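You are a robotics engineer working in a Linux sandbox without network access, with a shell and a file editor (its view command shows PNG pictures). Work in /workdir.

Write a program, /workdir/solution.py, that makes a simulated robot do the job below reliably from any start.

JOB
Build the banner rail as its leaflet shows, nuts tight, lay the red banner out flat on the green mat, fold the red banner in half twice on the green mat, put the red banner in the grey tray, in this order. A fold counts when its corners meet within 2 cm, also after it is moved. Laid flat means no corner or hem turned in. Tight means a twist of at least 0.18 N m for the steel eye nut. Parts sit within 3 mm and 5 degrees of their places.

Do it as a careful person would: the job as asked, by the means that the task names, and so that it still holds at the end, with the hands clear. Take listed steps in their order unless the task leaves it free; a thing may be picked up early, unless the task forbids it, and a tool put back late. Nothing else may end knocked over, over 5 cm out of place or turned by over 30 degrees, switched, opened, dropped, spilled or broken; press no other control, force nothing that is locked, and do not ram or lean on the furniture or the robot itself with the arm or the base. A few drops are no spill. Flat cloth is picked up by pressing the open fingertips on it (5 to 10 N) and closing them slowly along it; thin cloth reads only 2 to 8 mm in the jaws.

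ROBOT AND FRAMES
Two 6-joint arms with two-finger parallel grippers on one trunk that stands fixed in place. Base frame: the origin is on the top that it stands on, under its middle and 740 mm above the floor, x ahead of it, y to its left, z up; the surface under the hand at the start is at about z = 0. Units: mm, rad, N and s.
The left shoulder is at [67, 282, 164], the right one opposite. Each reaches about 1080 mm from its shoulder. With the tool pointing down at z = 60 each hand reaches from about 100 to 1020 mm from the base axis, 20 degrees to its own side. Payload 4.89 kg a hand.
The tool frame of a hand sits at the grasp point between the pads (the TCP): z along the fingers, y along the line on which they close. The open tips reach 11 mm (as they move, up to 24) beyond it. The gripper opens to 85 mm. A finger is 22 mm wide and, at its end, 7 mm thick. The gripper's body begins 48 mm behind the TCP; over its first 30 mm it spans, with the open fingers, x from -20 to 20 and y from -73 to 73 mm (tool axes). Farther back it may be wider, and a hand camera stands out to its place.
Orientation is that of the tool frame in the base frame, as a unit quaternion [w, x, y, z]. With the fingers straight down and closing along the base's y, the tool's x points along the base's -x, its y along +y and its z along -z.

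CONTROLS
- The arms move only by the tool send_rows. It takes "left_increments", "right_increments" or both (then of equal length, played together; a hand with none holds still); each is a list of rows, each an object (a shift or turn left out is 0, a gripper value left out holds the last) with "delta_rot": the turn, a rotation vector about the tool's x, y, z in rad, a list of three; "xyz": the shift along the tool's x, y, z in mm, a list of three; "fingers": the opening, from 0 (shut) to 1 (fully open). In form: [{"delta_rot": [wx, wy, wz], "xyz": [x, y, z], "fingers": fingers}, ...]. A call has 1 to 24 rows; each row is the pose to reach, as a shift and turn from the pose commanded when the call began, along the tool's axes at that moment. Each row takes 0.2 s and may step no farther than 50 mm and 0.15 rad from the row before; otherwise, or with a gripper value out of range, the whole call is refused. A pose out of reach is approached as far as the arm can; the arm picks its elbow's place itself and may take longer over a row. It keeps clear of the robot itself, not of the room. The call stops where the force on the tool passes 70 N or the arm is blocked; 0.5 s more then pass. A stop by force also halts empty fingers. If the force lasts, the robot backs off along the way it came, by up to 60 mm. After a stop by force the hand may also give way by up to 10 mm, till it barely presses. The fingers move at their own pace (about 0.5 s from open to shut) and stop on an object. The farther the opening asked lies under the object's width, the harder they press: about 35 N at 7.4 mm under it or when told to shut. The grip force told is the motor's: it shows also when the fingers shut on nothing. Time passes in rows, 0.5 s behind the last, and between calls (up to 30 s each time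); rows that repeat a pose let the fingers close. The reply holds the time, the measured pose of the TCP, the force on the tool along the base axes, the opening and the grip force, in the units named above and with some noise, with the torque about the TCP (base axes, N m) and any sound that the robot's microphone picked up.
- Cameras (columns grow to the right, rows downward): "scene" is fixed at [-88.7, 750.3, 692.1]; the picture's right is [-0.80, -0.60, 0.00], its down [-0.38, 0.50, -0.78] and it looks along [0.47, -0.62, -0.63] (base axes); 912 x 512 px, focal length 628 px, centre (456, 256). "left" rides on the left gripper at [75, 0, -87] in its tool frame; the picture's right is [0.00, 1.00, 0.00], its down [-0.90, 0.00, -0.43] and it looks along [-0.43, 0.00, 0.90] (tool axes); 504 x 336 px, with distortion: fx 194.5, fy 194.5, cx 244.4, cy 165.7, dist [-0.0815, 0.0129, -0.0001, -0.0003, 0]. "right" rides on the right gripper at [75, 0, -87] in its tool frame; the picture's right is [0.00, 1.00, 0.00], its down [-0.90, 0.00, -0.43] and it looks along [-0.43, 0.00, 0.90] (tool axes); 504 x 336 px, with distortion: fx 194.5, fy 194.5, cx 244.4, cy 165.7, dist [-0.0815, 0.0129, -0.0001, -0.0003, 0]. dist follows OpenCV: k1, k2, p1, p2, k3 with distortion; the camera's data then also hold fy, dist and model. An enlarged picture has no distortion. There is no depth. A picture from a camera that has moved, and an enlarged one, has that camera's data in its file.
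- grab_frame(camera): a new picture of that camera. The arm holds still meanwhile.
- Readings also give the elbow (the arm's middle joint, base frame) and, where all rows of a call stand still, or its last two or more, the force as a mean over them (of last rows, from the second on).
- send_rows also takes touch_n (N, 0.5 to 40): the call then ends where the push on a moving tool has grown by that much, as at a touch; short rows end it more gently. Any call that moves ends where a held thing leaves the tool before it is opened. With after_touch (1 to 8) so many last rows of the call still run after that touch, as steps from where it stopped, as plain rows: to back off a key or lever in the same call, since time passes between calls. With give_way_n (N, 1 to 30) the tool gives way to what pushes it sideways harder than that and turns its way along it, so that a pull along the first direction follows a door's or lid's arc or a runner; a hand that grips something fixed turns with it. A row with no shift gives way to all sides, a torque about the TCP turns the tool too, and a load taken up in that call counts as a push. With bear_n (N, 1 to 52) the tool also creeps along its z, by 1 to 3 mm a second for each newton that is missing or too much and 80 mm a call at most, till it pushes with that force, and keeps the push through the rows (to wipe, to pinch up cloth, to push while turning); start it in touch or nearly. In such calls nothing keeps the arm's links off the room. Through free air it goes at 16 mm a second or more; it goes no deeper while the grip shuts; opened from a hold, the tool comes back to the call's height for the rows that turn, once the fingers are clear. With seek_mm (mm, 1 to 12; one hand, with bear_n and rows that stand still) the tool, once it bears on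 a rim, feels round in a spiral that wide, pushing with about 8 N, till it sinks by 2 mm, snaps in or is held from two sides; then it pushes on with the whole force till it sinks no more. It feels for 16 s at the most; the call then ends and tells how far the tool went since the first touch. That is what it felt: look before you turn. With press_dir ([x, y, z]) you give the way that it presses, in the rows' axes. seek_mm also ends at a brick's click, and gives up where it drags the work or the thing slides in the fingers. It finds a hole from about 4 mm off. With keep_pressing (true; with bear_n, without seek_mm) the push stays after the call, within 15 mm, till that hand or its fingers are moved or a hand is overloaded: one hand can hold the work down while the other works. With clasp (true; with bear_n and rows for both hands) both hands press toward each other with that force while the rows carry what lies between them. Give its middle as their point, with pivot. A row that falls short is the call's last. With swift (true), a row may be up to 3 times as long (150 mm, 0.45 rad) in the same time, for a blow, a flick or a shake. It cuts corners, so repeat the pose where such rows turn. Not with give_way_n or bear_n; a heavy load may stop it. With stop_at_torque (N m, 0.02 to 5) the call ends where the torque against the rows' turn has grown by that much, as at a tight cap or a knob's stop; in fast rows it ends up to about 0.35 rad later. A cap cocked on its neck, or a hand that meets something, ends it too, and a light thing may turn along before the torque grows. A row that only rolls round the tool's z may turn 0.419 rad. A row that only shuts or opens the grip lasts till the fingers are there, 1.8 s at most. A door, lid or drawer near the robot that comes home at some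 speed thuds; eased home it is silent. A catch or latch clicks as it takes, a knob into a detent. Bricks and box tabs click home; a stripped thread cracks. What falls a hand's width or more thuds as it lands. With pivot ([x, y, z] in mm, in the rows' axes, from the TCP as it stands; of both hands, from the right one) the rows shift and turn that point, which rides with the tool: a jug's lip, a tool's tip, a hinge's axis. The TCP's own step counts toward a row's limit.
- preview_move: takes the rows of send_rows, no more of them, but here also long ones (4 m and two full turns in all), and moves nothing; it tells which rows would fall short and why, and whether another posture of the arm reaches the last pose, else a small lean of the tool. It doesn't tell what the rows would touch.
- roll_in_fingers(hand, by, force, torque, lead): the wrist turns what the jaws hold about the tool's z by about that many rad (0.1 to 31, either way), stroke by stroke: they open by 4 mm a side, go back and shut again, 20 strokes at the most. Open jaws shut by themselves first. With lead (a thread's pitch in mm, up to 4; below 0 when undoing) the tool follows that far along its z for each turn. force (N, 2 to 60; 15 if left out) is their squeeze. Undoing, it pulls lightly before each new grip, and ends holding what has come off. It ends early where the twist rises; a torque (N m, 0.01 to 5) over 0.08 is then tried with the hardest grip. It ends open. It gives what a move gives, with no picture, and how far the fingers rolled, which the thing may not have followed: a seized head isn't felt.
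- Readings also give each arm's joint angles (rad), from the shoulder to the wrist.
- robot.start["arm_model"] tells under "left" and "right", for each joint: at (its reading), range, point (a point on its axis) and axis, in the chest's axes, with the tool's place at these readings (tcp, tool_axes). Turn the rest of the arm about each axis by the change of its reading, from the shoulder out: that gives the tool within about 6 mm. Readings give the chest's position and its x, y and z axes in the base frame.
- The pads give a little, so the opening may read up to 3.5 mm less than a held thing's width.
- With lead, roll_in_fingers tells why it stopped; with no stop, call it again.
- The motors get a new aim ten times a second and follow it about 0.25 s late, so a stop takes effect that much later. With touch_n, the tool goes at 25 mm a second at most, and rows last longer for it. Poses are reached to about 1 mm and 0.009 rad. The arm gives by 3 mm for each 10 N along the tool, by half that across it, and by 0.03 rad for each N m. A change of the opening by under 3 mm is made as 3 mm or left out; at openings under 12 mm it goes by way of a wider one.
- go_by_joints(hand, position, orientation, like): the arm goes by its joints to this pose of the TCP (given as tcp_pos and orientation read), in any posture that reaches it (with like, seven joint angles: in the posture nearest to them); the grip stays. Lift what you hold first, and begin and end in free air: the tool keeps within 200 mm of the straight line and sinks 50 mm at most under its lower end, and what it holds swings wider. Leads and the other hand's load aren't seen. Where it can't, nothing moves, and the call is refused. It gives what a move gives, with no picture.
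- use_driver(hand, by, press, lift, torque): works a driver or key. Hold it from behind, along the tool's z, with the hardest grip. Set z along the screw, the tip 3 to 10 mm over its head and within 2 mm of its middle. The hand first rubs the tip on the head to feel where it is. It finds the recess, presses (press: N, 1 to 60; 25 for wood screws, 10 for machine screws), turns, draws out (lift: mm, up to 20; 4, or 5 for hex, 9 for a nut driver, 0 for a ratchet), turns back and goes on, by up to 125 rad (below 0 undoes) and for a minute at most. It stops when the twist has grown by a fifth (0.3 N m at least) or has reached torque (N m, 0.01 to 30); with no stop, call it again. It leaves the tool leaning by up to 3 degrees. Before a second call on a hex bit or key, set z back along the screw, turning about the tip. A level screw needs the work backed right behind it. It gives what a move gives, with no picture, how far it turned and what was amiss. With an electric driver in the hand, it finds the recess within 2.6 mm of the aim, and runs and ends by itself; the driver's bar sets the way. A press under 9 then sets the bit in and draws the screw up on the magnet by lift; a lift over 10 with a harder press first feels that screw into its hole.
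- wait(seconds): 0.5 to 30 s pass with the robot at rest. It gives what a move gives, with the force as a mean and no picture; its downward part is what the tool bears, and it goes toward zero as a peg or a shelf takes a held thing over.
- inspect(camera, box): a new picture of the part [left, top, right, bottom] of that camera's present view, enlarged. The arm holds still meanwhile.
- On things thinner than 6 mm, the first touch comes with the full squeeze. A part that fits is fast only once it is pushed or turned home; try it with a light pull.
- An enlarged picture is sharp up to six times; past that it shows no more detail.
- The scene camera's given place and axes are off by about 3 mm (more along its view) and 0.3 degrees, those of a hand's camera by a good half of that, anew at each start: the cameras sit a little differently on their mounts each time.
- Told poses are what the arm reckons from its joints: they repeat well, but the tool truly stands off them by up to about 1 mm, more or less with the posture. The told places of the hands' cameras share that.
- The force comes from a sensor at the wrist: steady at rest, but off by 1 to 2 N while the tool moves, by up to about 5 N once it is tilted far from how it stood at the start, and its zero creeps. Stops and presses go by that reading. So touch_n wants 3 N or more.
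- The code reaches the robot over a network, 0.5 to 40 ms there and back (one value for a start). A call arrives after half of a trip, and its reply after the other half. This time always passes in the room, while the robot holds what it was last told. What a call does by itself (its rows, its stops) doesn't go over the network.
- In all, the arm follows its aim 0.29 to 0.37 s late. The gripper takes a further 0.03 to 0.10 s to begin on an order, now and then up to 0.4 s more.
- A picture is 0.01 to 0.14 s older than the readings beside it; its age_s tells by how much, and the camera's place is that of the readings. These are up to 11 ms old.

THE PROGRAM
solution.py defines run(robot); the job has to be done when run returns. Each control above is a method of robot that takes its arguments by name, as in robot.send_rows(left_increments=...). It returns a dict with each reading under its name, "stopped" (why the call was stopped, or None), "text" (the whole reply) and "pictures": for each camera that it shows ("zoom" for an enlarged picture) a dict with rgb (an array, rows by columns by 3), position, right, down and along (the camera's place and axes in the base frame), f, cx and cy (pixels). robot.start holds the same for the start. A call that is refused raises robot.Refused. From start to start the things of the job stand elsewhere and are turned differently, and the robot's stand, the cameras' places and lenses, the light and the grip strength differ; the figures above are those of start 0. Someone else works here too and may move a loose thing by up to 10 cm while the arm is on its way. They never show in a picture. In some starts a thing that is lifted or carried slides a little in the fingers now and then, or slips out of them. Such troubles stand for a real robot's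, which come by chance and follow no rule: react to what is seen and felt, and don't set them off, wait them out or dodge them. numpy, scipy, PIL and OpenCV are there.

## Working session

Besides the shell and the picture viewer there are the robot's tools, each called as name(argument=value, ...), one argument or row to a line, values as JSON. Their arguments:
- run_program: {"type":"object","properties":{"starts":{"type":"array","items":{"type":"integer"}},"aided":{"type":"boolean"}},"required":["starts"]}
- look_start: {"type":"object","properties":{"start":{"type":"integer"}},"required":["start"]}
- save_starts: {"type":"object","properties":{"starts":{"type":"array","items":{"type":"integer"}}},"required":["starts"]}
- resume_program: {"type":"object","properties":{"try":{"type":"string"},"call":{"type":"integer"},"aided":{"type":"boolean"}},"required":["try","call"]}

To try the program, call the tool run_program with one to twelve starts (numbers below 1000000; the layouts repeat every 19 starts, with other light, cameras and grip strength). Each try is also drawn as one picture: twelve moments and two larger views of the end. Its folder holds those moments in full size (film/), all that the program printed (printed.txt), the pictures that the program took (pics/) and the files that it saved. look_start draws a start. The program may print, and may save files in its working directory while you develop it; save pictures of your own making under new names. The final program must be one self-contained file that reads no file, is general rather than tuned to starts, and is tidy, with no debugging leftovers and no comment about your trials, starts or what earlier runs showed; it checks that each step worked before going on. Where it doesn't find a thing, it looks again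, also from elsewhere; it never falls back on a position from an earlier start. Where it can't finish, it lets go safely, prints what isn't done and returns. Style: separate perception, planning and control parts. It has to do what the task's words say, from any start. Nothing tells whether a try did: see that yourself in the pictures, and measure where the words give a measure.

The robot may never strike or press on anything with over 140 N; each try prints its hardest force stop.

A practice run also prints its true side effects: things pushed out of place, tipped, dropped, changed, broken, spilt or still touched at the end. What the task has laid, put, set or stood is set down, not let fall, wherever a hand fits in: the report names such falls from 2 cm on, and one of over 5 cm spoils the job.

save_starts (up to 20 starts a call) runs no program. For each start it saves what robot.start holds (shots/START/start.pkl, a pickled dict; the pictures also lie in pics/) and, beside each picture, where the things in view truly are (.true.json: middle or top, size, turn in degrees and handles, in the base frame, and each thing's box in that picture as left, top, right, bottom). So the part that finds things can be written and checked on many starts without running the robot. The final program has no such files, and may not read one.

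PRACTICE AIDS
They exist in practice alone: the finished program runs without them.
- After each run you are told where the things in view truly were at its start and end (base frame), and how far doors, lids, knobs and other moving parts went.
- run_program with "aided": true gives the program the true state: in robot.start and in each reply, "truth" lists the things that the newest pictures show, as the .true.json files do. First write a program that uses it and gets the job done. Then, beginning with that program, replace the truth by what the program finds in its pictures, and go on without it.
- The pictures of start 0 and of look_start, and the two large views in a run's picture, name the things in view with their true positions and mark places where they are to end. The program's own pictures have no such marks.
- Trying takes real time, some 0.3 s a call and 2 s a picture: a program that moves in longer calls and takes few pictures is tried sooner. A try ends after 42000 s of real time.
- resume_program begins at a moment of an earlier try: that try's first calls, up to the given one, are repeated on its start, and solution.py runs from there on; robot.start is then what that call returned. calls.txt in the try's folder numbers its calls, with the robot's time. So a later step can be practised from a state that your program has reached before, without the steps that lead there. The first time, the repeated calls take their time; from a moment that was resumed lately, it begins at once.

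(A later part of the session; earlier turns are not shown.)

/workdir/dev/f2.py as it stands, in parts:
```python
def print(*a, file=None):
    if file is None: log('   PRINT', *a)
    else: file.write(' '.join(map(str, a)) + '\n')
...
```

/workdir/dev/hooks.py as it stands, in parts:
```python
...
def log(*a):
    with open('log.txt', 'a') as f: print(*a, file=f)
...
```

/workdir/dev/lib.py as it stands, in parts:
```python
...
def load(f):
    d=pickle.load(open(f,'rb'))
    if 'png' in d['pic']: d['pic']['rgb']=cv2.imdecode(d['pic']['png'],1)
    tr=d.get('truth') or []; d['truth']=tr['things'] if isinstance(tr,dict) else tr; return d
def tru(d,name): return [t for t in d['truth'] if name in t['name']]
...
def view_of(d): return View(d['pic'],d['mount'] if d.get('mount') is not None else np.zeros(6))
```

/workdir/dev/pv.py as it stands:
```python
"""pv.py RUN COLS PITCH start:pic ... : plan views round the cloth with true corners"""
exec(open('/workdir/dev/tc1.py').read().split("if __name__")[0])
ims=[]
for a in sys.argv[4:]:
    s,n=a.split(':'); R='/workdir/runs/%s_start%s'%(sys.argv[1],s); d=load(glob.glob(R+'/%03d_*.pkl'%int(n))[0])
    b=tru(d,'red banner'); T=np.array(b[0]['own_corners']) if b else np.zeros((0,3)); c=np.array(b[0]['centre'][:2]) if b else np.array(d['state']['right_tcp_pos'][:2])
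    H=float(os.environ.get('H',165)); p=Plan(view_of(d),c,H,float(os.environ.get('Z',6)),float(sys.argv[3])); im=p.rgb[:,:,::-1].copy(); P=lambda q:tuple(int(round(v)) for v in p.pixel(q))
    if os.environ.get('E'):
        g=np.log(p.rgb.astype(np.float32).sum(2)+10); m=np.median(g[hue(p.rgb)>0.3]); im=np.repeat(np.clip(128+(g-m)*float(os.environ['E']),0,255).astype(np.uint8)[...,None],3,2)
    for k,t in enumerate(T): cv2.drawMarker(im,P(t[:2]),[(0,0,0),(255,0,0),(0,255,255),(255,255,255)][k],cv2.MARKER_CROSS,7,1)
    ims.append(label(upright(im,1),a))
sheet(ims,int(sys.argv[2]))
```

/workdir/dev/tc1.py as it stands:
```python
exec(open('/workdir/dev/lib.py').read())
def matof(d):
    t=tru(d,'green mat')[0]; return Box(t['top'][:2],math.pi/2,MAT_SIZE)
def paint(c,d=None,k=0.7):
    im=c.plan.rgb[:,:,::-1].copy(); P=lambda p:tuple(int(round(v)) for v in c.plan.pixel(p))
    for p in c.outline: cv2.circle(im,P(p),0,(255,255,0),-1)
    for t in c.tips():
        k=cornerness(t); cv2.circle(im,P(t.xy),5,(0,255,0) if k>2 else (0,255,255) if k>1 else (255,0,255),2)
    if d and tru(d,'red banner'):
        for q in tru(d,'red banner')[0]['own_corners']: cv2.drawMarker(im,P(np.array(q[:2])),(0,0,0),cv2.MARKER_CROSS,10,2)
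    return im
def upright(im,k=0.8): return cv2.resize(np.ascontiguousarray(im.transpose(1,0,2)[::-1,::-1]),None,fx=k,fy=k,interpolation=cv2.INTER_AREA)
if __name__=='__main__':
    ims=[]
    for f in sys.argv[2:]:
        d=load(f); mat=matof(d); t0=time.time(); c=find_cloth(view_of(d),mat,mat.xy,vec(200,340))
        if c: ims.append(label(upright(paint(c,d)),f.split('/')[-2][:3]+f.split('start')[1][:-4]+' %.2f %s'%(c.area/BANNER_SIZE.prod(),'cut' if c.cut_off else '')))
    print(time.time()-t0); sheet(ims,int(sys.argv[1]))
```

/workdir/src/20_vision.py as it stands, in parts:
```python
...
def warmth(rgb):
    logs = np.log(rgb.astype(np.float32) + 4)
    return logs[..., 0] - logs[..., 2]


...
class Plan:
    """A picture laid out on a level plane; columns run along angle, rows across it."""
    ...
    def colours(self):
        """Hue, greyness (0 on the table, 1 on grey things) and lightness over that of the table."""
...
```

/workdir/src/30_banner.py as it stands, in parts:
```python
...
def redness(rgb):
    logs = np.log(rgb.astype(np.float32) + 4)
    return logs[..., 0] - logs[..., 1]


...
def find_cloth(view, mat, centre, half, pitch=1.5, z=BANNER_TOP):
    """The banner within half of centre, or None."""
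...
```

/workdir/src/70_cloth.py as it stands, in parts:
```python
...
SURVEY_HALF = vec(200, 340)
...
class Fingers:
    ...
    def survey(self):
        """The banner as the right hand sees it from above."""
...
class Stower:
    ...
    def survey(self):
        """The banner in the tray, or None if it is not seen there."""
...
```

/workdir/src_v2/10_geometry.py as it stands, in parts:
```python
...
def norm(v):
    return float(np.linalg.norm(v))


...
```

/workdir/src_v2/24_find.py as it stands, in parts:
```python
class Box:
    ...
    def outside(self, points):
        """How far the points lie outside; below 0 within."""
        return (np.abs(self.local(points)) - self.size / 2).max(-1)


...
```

View /workdir/view/a.png

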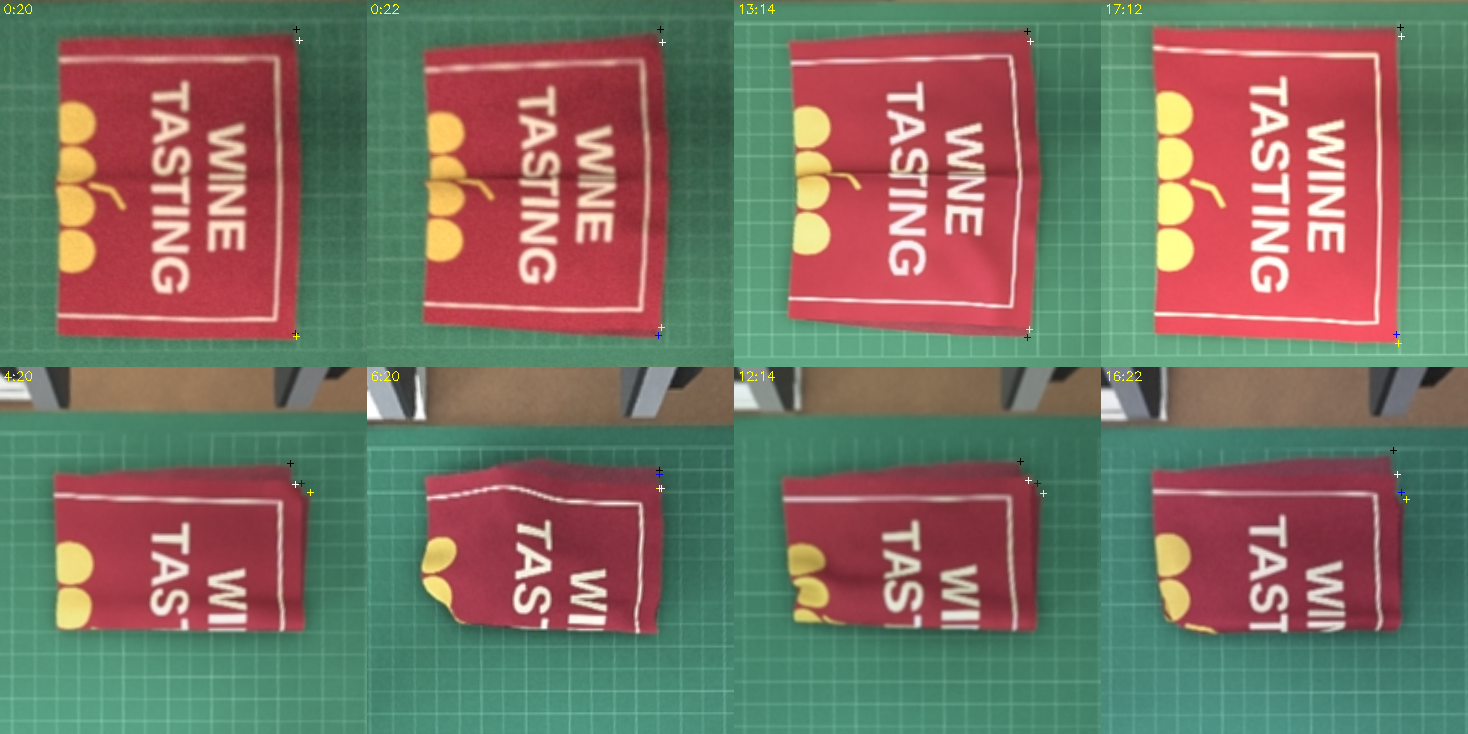

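```bash
cd /workdir && cat > dev/an10.py <<'EOF'
import sys,glob,re,numpy as np,math
for run in sys.argv[1:]:
  for R in sorted(glob.glob('/workdir/runs/%s_start*'%run),key=lambda r:int(r.split('start')[1])):
    out=[]
    for l in open(R+'/log.txt'):
        if re.match(r'   = [A-Z]{3}',l) and 'STEP' not in l: last=l.split()[1]
        if l.startswith('   C survey'):
            c=np.array([eval(x) for x in re.findall(r'\([^)]*\)',l)],float); o=float(l.split()[-3]); d=lambda i,j:np.linalg.norm(c[i,:2]-c[j,:2])
            if o>0.95:
                m=c[:,:2].mean(0); q=c[:,:2]-m; k=int(np.argmax(q@[1,1])); s=d(k,(k+2)%4)-d((k+1)%4,(k+3)%4)
                cw=np.sign(np.cross(np.r_[q[0],0],np.r_[q[1],0])[2])
                out.append('%s[%.0f %.0f %.0f %.0f FL%d%s D%+.0f]'%(last,d(0,1),d(1,2),d(2,3),d(3,0),k,'f' if cw>0 else 'b',s))
            elif out and out[-1][-1]==']' and last=='FLAT':
                out.append('e(%.0f,%.0f)(%.0f,%.0f)'%(*(c[0]-c[3])[:2],*(c[1]-c[2])[:2]))
    if out: print(R[14:],*out)
EOF
python dev/an10.py 028 023 022 2>&1 | cut -c1-330; cat dev/an8.py | head -30
```

```text
028_start0 HEM+1[245 426 255 419 FL0f D+42] SCR[255 410 256 416 FL0f D+53] SCR[258 433 269 425 FL0f D+18] e(6,1)(6,1)
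028_start3 NXT0[261 393 270 434 FL0f D+33] e(4,2)(15,21)
028_start4 NXT0[250 379 272 434 FL0f D+36] STR[268 432 275 436 FL0f D+11] e(10,6)(11,2)
028_start6 NXT0[252 407 271 434 FL0f D+41] SCR[268 426 270 425 FL0f D+17] SCR[271 429 274 425 FL0f D+3] STR[269 433 277 436 FL0f D+13] e(8,5)(10,2) HEM+1[256 409 249 420 FL0f D+35]
028_start8 SCR[256 422 270 431 FL0f D+20] STR[268 432 275 435 FL0f D+10] STR[274 434 276 435 FL0f D+6] e(6,2)(5,1)
028_start11 NXT0[230 393 265 434 FL3b D-13] HEM+1[260 432 257 409 FL3b D-35]
028_start12 NXT0[265 429 269 433 FL0f D+11] e(8,2)(6,2)
028_start13 NXT0[273 435 275 432 FL0f D+7] e(6,2)(5,1) NXT0[259 424 266 434 FL0f D+13] STR[272 433 270 433 FL0f D+3]
028_start14 NXT0[231 410 267 427 FL0f D+53] HEM-1[270 433 272 426 FL0f D+13] e(6,-3)(3,-1)
028_start16 NXT0[249 404 271 434 FL0f D+40] SCR[264 428 271 430 FL0f D+17] STR[270 434 275 436 FL0f D+6] STR[273 430 277 435 FL0f D+6] STR[271 435 276 435 FL0f D+5] e(5,3)(5,2)
028_start17 NXT0[266 421 269 434 FL0f D+13] e(8,1)(8,2) NXT0[264 428 269 423 FL2f D+15] e(-5,2)(-8,2)
023_start11 NXT0[266 436 251 398 FL2f D+38] HEM-1[250 417 255 398 FL2f D+53]
023_start12 NXT0[262 430 273 432 FL0f D+3] e(4,1)(3,-1)
023_start14 HEM+1[271 432 235 405 FL0f D+48]
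023_start15 NXT0[257 420 270 432 FL0f D+12] NXT0[269 432 270 413 FL0f D+4] e(6,3)(4,0)
023_start17 NXT0[269 417 271 434 FL0f D+8] e(8,1)(9,2)
022_start2 HEM[248 420 267 400 FL1b D-27] e(-15,23)(-47,19)
022_start7 HEM[265 429 266 428 FL1b D-9] e(-6,4)(-27,12)
"""corner gap measures against truth on open banners"""
exec(open('/workdir/dev/tc1.py').read().split("if __name__")[0])
for R in sorted(sum((glob.glob('/workdir/runs/%s_start*'%r) for r in sys.argv[1:]),[])):
    mat=None
    for f in sorted(glob.glob(R+'/*survey.pkl')):
        d=load(f)
        if not tru(d,'red banner') or d['pic']['f']<200: continue
        mat=mat or matof(alltruth(R)); b=tru(d,'red banner')[0]
        if b['lies_open']<0.8: continue
        c=find_cloth(view_of(d),mat,mat.xy,SURVEY_HALF); sh=Sheet(c,mat); T=np.array(b['own_corners']); out=[]
        for k,q in enumerate(sh.corners):
            t=T[np.linalg.norm(T[:,:2]-q,axis=1).argmin()]
            tip=c.tip_at(np.linalg.norm(c.outline-(q+unit(q-c.centre)*20),axis=1).argmin())
            out.append('%s in%2.0f g%2.0f t%2.0f/%3.0f'%(['FL','NL','NR','FR'][k],c.depth(t[:2])[0],sh.gaps[k],tip.gap,math.degrees(tip.angle)))
        print(f[14:17],f.split('start')[1][:6].replace('/',':'),'%.2f %.2f'%(b['lies_open'],c.area/BANNER_SIZE.prod()),' | '.join(out),np.round(sh.sides).astype(int),np.round(sh.dents).astype(int))
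```

```bash
cd /workdir && cat > dev/an11.py <<'EOF'
"""fold events: corners before / pinched / after"""
import sys,glob,re,numpy as np
for run in sys.argv[1:]:
  for R in sorted(glob.glob('/workdir/runs/%s_start*'%run),key=lambda r:int(r.split('start')[1])):
    L=open(R+'/log.txt').read().splitlines(); C=lambda l:np.array([eval(x) for x in re.findall(r'\([^)]*\)',l)],float)
    prev=None; ev=None
    for l in L:
        if l.startswith('   C survey') or l.startswith('   C END') or l.startswith('   C tray'):
            c=C(l); S=max(np.linalg.norm(a-b) for a in c for b in c)
            if ev and S<70: print(R[14:],*ev,'\n     =>',*['(%.0f,%.0f,%.0f)'%(*(q-c.mean(0))[:2],q[2]) for q in c],'S%.0f'%S)
            ev=[re.sub(r'open.*','',l[11:])]
        elif ev is not None and 'rise<pinch' in l: ev.append(re.sub(r'F\([^)]*\) T\S+ j\S+ |\.\d(?=[,)])','',l.split('pinch ')[1]))
        elif ev is not None and l.startswith('   C pinched'): ev.append('\n     P'+re.sub(r'open.*','',l[17:]))
EOF
python dev/an11.py 023 022 021 | cut -c1-200; grep -n "def second_fold" -A22 src_v2/70_cloth.py
```

```text
023_start12  (514,-191,4) (239,-190,4) (236,-189,6) (510,-192,5)  
     P (487,-190,4) (264,-191,4) (262,-190,5) (469,-194,5)  
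     => (-10,-4,4) (-12,-2,5) (-10,-2,7) (32,7,4) S44
023_start12  (329,-208,4) (328,-206,5) (330,-206,7) (371,-197,4)  
     P (312,-204,4) (310,-202,5) (323,-203,12) (353,-194,4)  
     => (3,6,7) (3,8,8) (-1,-8,11) (-4,-6,5) S18
023_start17  (519,-137,4) (244,-137,4) (235,-139,5) (511,-138,5)  
     P (475,-150,4) (266,-138,4) (285,-147,4) (471,-149,6)  
     => (-7,2,7) (-5,0,8) (3,-8,8) (8,6,4) S16
023_start17  (330,-166,7) (332,-167,8) (340,-175,8) (345,-162,4)  
     P (330,-174,6) (331,-175,8) (350,-175,8) (344,-168,4)  
     => (-1,6,8) (-2,4,10) (2,-14,9) (1,5,6) S20
022_start2  (216,-109,4) (459,-119,4) (506,-138,4) (231,-132,4)  
     P (232,-113,4) (432,-118,4) (476,-140,4) (251,-132,4)  
     => (-20,5,5) (30,13,7) (-7,-7,4) (-4,-11,4) S51
340:    def second_fold(self, sheet):
341-        mat, (far_left, near_left, near_right, far_right) = self.scene.mat, sheet.corners
342-        pinches = self.pinches([(far_left + near_left) / 2, (far_right + near_right) / 2], (20, 22), (-0.2, -0.2), 56)
343-        self.drape(pinches, sheet.cloth, direction(ahead_of(mat)), 120, on_mat(mat, 80, 50), 195, 10)
```

```bash
cd /workdir
for x in "4 34" "5 122" "8 69"; do set -- $x; grep -E "^($(($2-2))|$(($2-1))|$2|$(($2+1))) " runs/028_start$1/log.txt | cut -c1-230; echo; done; grep -E "sheet|C survey" runs/028_start3/log.txt | sed -n 3,4p; grep -E "= pinch|C (survey|look|pinched)|tips" runs/028_start11/log.txt | head -24 | cut -c1-220; H=290 python dev/pv.py 028 4 1.6 3:10 11:4 11:6 11:7 5:9 5:11 5:15 5:16
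```

```text
32 45.8 come_down<pinch  l(274.7,-77.3,31.1) F(0.3,-0.4,0.7) T0.01 j1.55 w43.5 
33 48.4 press<pinch bear_n=7 l(287.8,-95.3,29.1) F(-0.5,0.9,8.3) T0.00 j1.56 w1.1 
34 49.8 rise<pinch  l(287.7,-94.6,53.4) F(0.6,0.0,0.5) T0.00 j1.56 w0.0 STOP the held thing left the tool; the commanded p
35 50.6 rise<pinch  l(287.2,-94.5,33.2) F(-0.2,-0.7,0.9) T0.02 j1.56 w0.0 

120 195.2 press<pinch bear_n=7 r(359.3,-125.1,28.8) F(-0.2,-1.7,8.4) T0.02 j1.32 w1.2 
121 196.5 rise<pinch  r(359.3,-125.5,53.9) F(0.3,-0.9,-0.5) T0.00 j1.32 w1.2 
122 198.2 carry<draw_out  r(438.2,-76.2,263.3) F(-0.3,0.0,-0.1) T0.00 j0.68 w0.0 STOP the held thing left the tool; the commanded p
123 199.5 recover<do  l(405.8,344.2,279.7) F(0.4,-0.4,0.1) T0.01 j-0.17 w44.4 r(438.3,-76.1,263.2) F(0.1,-0.2,-0.0) T-0.01 j0.68 w44.0 

67   pic 017_expect_unmoved
68 100.5 come_down<slide  l(450.3,-242.6,31.8) F(0.3,-0.1,0.4) T0.00 j0.87 w30.4 r(238.6,-247.7,33.6) F(-0.1,-0.8,0.5) T-0.01 j0.15 w30.4 
69 103.7 press<slide bear_n=8 l(471.3,-268.9,27.3) F(0.4,0.2,1.5) T0.00 j0.87 w30.4 r(254.9,-276.3,29.7) F(0.0,-0.9,1.2) T-0.01 j0.04 w30.0 STOP the force on the tool passed its limit at 84 
70 104.8 rise<slide  l(471.2,-268.8,67.2) F(-0.1,-0.1,0.2) T-0.04 j0.87 w30.4 r(254.1,-276.3,69.7) F(-0.3,-0.6,0.2) T-0.01 j0.04 w30.0 

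   C survey (476,124,4) (217,88,4) (205,-305,4) (475,-310,4) open 0.98 top 20.0
   = sheet sides (435.0,275.3,423.7,277.8) gaps (5.4,2.1,1.4,1.5) dents (7.1,11.2,4.2,5.3) skew 10 (480.4,126.3) (205.3,115.4) (202.8,-308.4) (480.7,-308.7)
   C survey (323,-252,4) (410,-221,4) (537,-193,4) (370,-95,33) open 0.21 top 75.0
   = pinch [r (344.3,-125.3) in69 yaw-0.36]
   C pinched True (327,-253,4) (410,-223,4) (553,-177,2) (368,-90,31) open 0.22 top 80.0
   C look (348,-193,4) (339,-191,4) (410,-120,13) (356,-326,73) open 0.17 top 108.0
   = tips (412.6,-124.4) k0.8 d231 (446.0,-219.5) k0.4 d160 (335.1,-219.5) k-0.2 d144
   C survey (350,-192,4) (340,-189,4) (412,-121,10) (315,-331,4) open 0.24 top 64.0
   = pinch [r (417.2,-161.8) in-55 yaw-2.54]
   C pinched True (353,-197,4) (370,-188,4) (434,-164,14) (314,-328,4) open 0.22 top 66.0
   C look (435,-261,4) (393,-285,42) (363,-346,56) (416,-198,4) open 0.2 top 93.0
   = tips (320.0,-219.5) k0.9 d148 (462.7,-219.5) k-0.4 d168 (366.3,-134.2) k-3.0 d218
   C survey (434,-261,4) (404,-284,19) (369,-358,4) (416,-198,4) open 0.21 top 68.0
   = pinch [r (364.3,-341.2) in119 yaw0.51]
   C pinched True (435,-260,4) (392,-291,26) (351,-326,28) (415,-199,4) open 0.2 top 72.0
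   C look (434,-316,4) (398,-318,53) (366,-343,71) (429,-197,13) open 0.19 top 111.0
   = tips (472.2,-219.5) k-0.3 d174 (429.6,-158.0) k-1.9 d204 (330.0,-219.5) k-2.6 d145
   C survey (436,-318,4) (411,-319,6) (365,-341,27) (429,-196,12) open 0.21 top 58.0
   = pinch [r (361.4,-350.1) in110 yaw0.35]
   C pinched True (429,-326,4) (407,-322,28) (362,-326,34) (428,-195,12) open 0.18 top 79.0
   C look (415,-351,13) (411,-294,43) (374,-334,78) (410,-184,22) open 0.18 top 119.0
   = tips (456.2,-219.5) k0.4 d165 (383.8,-143.3) k-1.0 d210 (435.8,-153.1) k-2.5 d211 (321.1,-218.0) k-2.6 d149
   C survey (436,-364,4) (407,-276,13) (366,-343,32) (407,-180,17) open 0.2 top 72.0
   = pinch [r (370.8,-361.6) in114 yaw0.42]
   C pinched True (422,-363,18) (405,-292,16) (359,-343,39) (406,-181,18) open 0.19 top 83.0
   C look (428,-349,57) (401,-288,34) (365,-343,80) (437,-189,7) open 0.17 top 120.0
```

View /workdir/view/a.png

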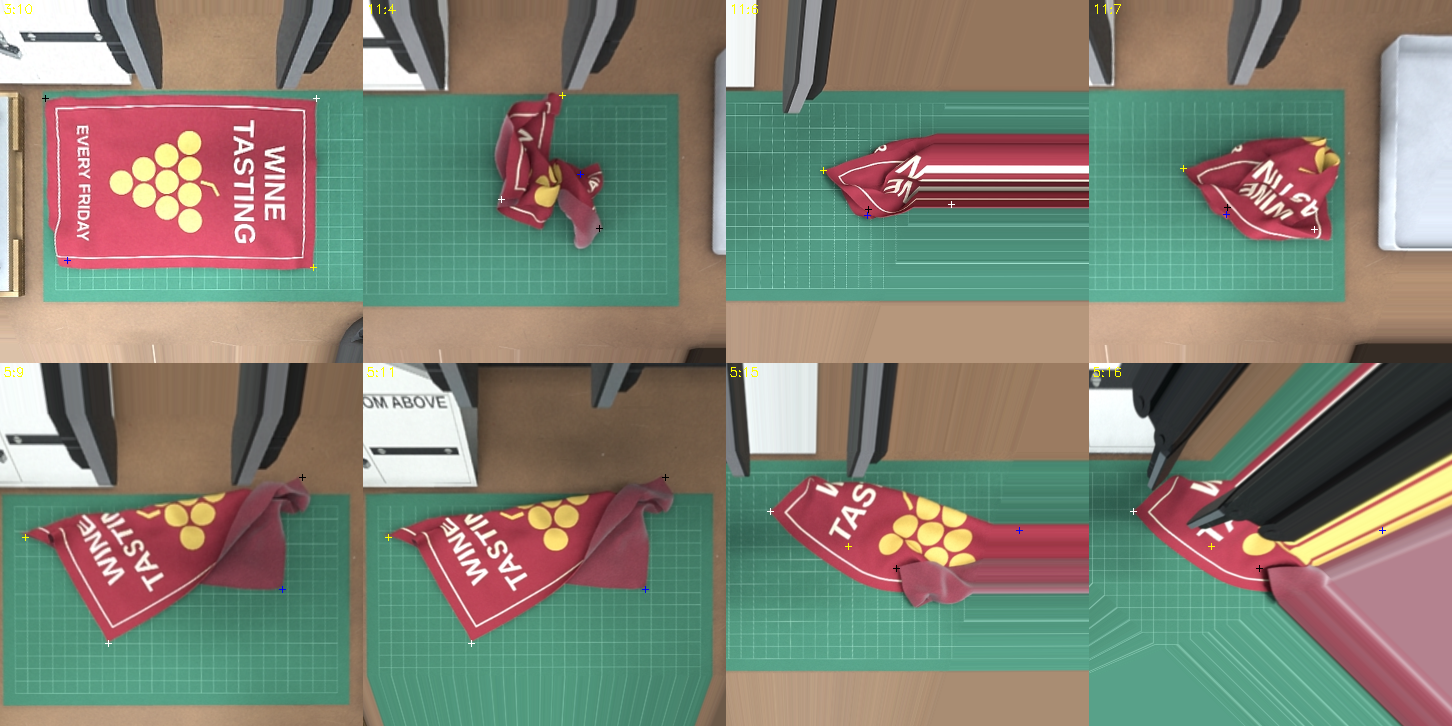

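```bash
cd /workdir
grep -h -B1 "= FLAT" runs/028_start*/log.txt | grep sheet | cut -c11-110; echo; grep -h -B1 -E "= (SCR|STR)$" runs/028_start*/log.txt | grep sheet | cut -c11-110; cat > dev/tm.py <<'EOF'
exec(open('/workdir/dev/tc1.py').read().split("if __name__")[0])
for f in sorted(glob.glob('/workdir/runs/028_start*/*survey.pkl')):
    d=load(f); b=tru(d,'red banner')
    if not b or b[0]['lies_open']<0.95 or not tru(d,'green mat'): continue
    mat=matof(d); p=Plan(view_of(d),mat.xy,SURVEY_HALF,4.5,1.5); h=p.colours()[0]; r=redness(cv2.GaussianBlur(p.rgb,(0,0),.7)); w=warmth(cv2.GaussianBlur(p.rgb,(0,0),.7))
    c=find_cloth(view_of(d),mat,mat.xy,SURVEY_HALF); g=(mat.outside(p.xy)<-6)&(c.depths<-8)&p.seen; y=(np.linalg.norm(p.xy-c.centre,axis=-1)<70)&(h<-0.2)
    q=lambda a,m:np.percentile(a[m],[0.2,50,99.8]).round(2)
    print(f[14:26],'mat r',q(r,g),'w',q(w,g),'| yellow r',q(r,y),'w',q(w,y))
EOF
python dev/tm.py | awk '!s[$1]++'
```

```text
 sides (426.7,269.8,434.0,276.5) gaps (1.9,8.0,1.6,3.8) dents (6.9,11.8,6.0,2.5) skew 13 (533.7,162.
 sides (432.6,271.6,428.3,278.5) gaps (2.0,0.7,2.8,1.4) dents (6.2,3.3,4.3,3.7) skew 17 (533.3,124.7
 sides (435.3,277.7,439.8,277.5) gaps (2.8,2.2,1.3,1.1) dents (6.3,1.9,4.5,3.2) skew 6 (480.9,120.1)
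 sides (438.5,279.6,436.9,272.7) gaps (3.9,1.6,1.2,4.0) dents (4.4,3.8,2.5,3.6) skew 1 (470.0,125.1)
 sides (428.0,271.0,431.0,272.7) gaps (3.3,2.1,2.9,1.2) dents (5.8,3.9,3.0,2.3) skew 14 (480.2,119.6
 sides (437.6,276.0,439.0,276.4) gaps (1.1,0.9,1.9,2.4) dents (2.5,3.1,6.7,3.8) skew 8 (486.2,81.9) 
 sides (434.7,279.9,421.3,273.7) gaps (3.3,0.8,1.0,2.3) dents (10.6,5.8,9.0,2.8) skew 15 (533.8,179.
 sides (434.9,281.1,425.3,271.3) gaps (5.3,2.0,2.3,0.7) dents (7.4,4.4,7.5,3.3) skew 13 (526.9,186.4
 sides (435.0,275.3,423.7,277.8) gaps (5.4,2.1,1.4,1.5) dents (7.1,11.2,4.2,5.3) skew 10 (480.4,126.
 sides (437.3,276.4,434.6,275.9) gaps (1.3,4.0,0.9,4.5) dents (4.3,3.9,4.0,1.4) skew 5 (491.2,137.8)
 sides (438.4,274.7,435.8,275.6) gaps (3.9,3.5,0.9,2.9) dents (2.7,4.0,4.7,3.0) skew 9 (533.6,224.4)
 sides (432.7,272.3,433.9,274.2) gaps (1.0,2.3,1.3,3.5) dents (4.0,3.5,6.4,2.1) skew 2 (483.4,139.7)

 sides (428.6,268.6,420.0,280.3) gaps (0.4,15.6,2.9,14.6) dents (5.1,10.6,8.0,2.5) skew 14 (521.2,15
 sides (434.6,266.1,412.4,276.6) gaps (1.5,10.5,2.6,14.1) dents (3.4,13.6,9.3,2.1) skew 29 (542.3,19
 sides (420.8,276.7,433.8,275.6) gaps (10.7,3.1,1.9,1.4) dents (10.4,3.4,13.7,8.3) skew 3 (513.5,155
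 sides (441.0,273.8,416.8,281.2) gaps (4.3,3.6,1.5,3.7) dents (10.8,10.4,6.6,4.3) skew 11 (475.3,126
 sides (435.7,275.7,424.3,272.5) gaps (1.4,13.8,1.1,2.2) dents (8.7,5.3,10.2,2.6) skew 20 (525.3,175
 sides (434.9,275.8,427.5,272.1) gaps (0.9,0.9,2.4,1.9) dents (6.6,9.8,4.8,3.6) skew 29 (529.0,214.4
 sides (439.9,279.0,436.6,273.8) gaps (0.5,2.4,2.4,0.6) dents (12.0,4.3,4.9,2.7) skew 12 (537.9,203.
 sides (438.7,277.3,435.3,276.3) gaps (0.9,2.0,1.6,3.5) dents (4.2,3.1,9.5,3.0) skew 9 (467.9,203.9)
 sides (436.0,275.8,407.3,274.7) gaps (2.6,15.7,0.7,4.1) dents (7.6,5.7,18.4,6.4) skew 6 (478.5,132.
 sides (419.7,273.1,420.4,270.8) gaps (5.2,5.6,1.8,4.7) dents (6.8,11.5,5.1,3.5) skew 14 (482.8,162.
 sides (434.8,275.0,424.6,274.8) gaps (3.4,13.5,0.8,2.4) dents (7.0,6.8,5.3,3.8) skew 15 (525.8,229.
 sides (427.9,279.4,429.0,268.8) gaps (8.8,5.8,1.0,1.9) dents (4.1,5.5,3.8,3.7) skew 13 (536.1,262.3
 sides (428.1,280.8,432.8,270.4) gaps (3.8,6.4,1.0,2.4) dents (2.9,3.0,5.2,3.1) skew 2 (531.4,261.5)
 sides (440.0,277.0,425.1,276.0) gaps (2.5,15.6,2.2,26.7) dents (8.4,3.7,6.1,13.7) skew 10 (521.5,20
 sides (434.8,265.2,405.9,276.8) gaps (0.8,18.0,0.7,1.4) dents (11.1,18.4,16.9,8.8) skew 6 (469.3,12
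 sides (424.9,266.1,423.3,271.5) gaps (1.0,5.3,1.7,2.1) dents (7.4,10.5,3.7,4.1) skew 18 (481.1,156.
 sides (433.4,272.0,431.9,275.2) gaps (0.5,4.0,2.6,2.1) dents (5.9,3.4,5.2,1.9) skew 8 (490.0,139.1)
028_start0/0 mat r [-0.55 -0.5   0.  ] w [-0.32 -0.26  0.24] | yellow r [0.17 0.23 0.41] w [0.8  0.9  1.02]Traceback (most recent call last):
  File "/workdir/dev/tm.py", line 8, in <module>
    print(f[14:26],'mat r',q(r,g),'w',q(w,g),'| yellow r',q(r,y),'w',q(w,y))
                                                          ~^^^^^
  File "/workdir/dev/tm.py", line 7, in <lambda>
    q=lambda a,m:np.percentile(a[m],[0.2,50,99.8]).round(2)
                 ~~~~~~~~~~~~~^^^^^^^^^^^^^^^^^^^^
    return _quantile_unchecked(
        a, q, axis, out, overwrite_input, method, keepdims, weights)
    return _ureduce(a,
                    func=_quantile_ureduce_func,
    ...<5 lines>...
                    overwrite_input=overwrite_input,
                    method=method)
    r = func(a, **kwargs)
    result = _quantile(arr,
                       quantiles=q,
    ...<2 lines>...
                       out=out,
                       weights=wgt)
    slices_having_nans = np.isnan(arr[-1, ...])
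                                  ~~~^^^^^^^^^
IndexError: index -1 is out of bounds for axis 0 with size 0
```

save_starts(
  starts=[31,50,69,88,32,51,70,89,36,55,74,93],
)

```text
shots/31: start.pkl, pics/000_scene.true.json, pics/000_right.true.json, pics/000_left.true.json
shots/50: start.pkl, pics/000_scene.true.json, pics/000_right.true.json, pics/000_left.true.json
shots/69: start.pkl, pics/000_scene.true.json, pics/000_right.true.json, pics/000_left.true.json
shots/88: start.pkl, pics/000_scene.true.json, pics/000_right.true.json, pics/000_left.true.json
shots/32: start.pkl, pics/000_scene.true.json, pics/000_right.true.json, pics/000_left.true.json
shots/51: start.pkl, pics/000_scene.true.json, pics/000_right.true.json, pics/000_left.true.json
shots/70: start.pkl, pics/000_scene.true.json, pics/000_right.true.json, pics/000_left.true.json
shots/89: start.pkl, pics/000_scene.true.json, pics/000_right.true.json, pics/000_left.true.json
shots/36: start.pkl, pics/000_scene.true.json, pics/000_right.true.json, pics/000_left.true.json
shots/55: start.pkl, pics/000_scene.true.json, pics/000_right.true.json, pics/000_left.true.json
shots/74: start.pkl, pics/000_scene.true.json, pics/000_right.true.json, pics/000_left.true.json
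shots/93: start.pkl, pics/000_scene.true.json, pics/000_right.true.json, pics/000_left.true.json
```

```bash
cd /workdir && ls && wc -l src/*.py dev/*.py
```

```text
__pycache__
dev
pics
runs
shots
solution.py
src
src_v2
start0
view
   121 src/10_geometry.py
   232 src/20_vision.py
    98 src/22_shapes.py
   141 src/24_find.py
   220 src/30_banner.py
   119 src/40_grasps.py
   220 src/45_pinches.py
   135 src/50_arms.py
   101 src/52_eyes.py
   420 src/60_rail.py
   497 src/70_cloth.py
    32 src/80_run.py
    23 dev/an1.py
    15 dev/an10.py
    13 dev/an11.py
    16 dev/an2.py
    14 dev/an3.py
    10 dev/an4.py
    19 dev/an5.py
    18 dev/an6.py
    19 dev/an7.py
    15 dev/an8.py
    19 dev/an9.py
    53 dev/base0.py
    12 dev/c1.py
    20 dev/c2.py
    30 dev/c3.py
    15 dev/c4.py
    15 dev/c5.py
    56 dev/cl.py
    13 dev/cu.py
    35 dev/devlib.py
    34 dev/e2.py
   118 dev/e3.py
    26 dev/e4.py
    50 dev/e5.py
    76 dev/e6.py
    14 dev/e7.py
    17 dev/e8.py
    34 dev/e9.py
    65 dev/f1.py
    63 dev/f2.py
    31 dev/g1.py
    22 dev/g2.py
    15 dev/glib.py
    73 dev/hooks.py
    17 dev/hp.py
    31 dev/lib.py
    73 dev/mock.py
    17 dev/pk.py
    12 dev/pv.py
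     9 dev/r1.py
    15 dev/r2.py
    15 dev/sc.py
    15 dev/sheet.py
    13 dev/st.py
    12 dev/sv.py
    12 dev/sv2.py
    18 dev/t1.py
    22 dev/t2.py
    11 dev/t3.py
    10 dev/t4.py
    14 dev/t5.py
     6 dev/t6.py
    20 dev/t7.py
    13 dev/t8.py
    30 dev/t9.py
    18 dev/tc1.py
     8 dev/tm.py
    11 dev/tr.py
    16 dev/tt1.py
    10 dev/tt2.py
     4 dev/v1.py
  3856 total
```

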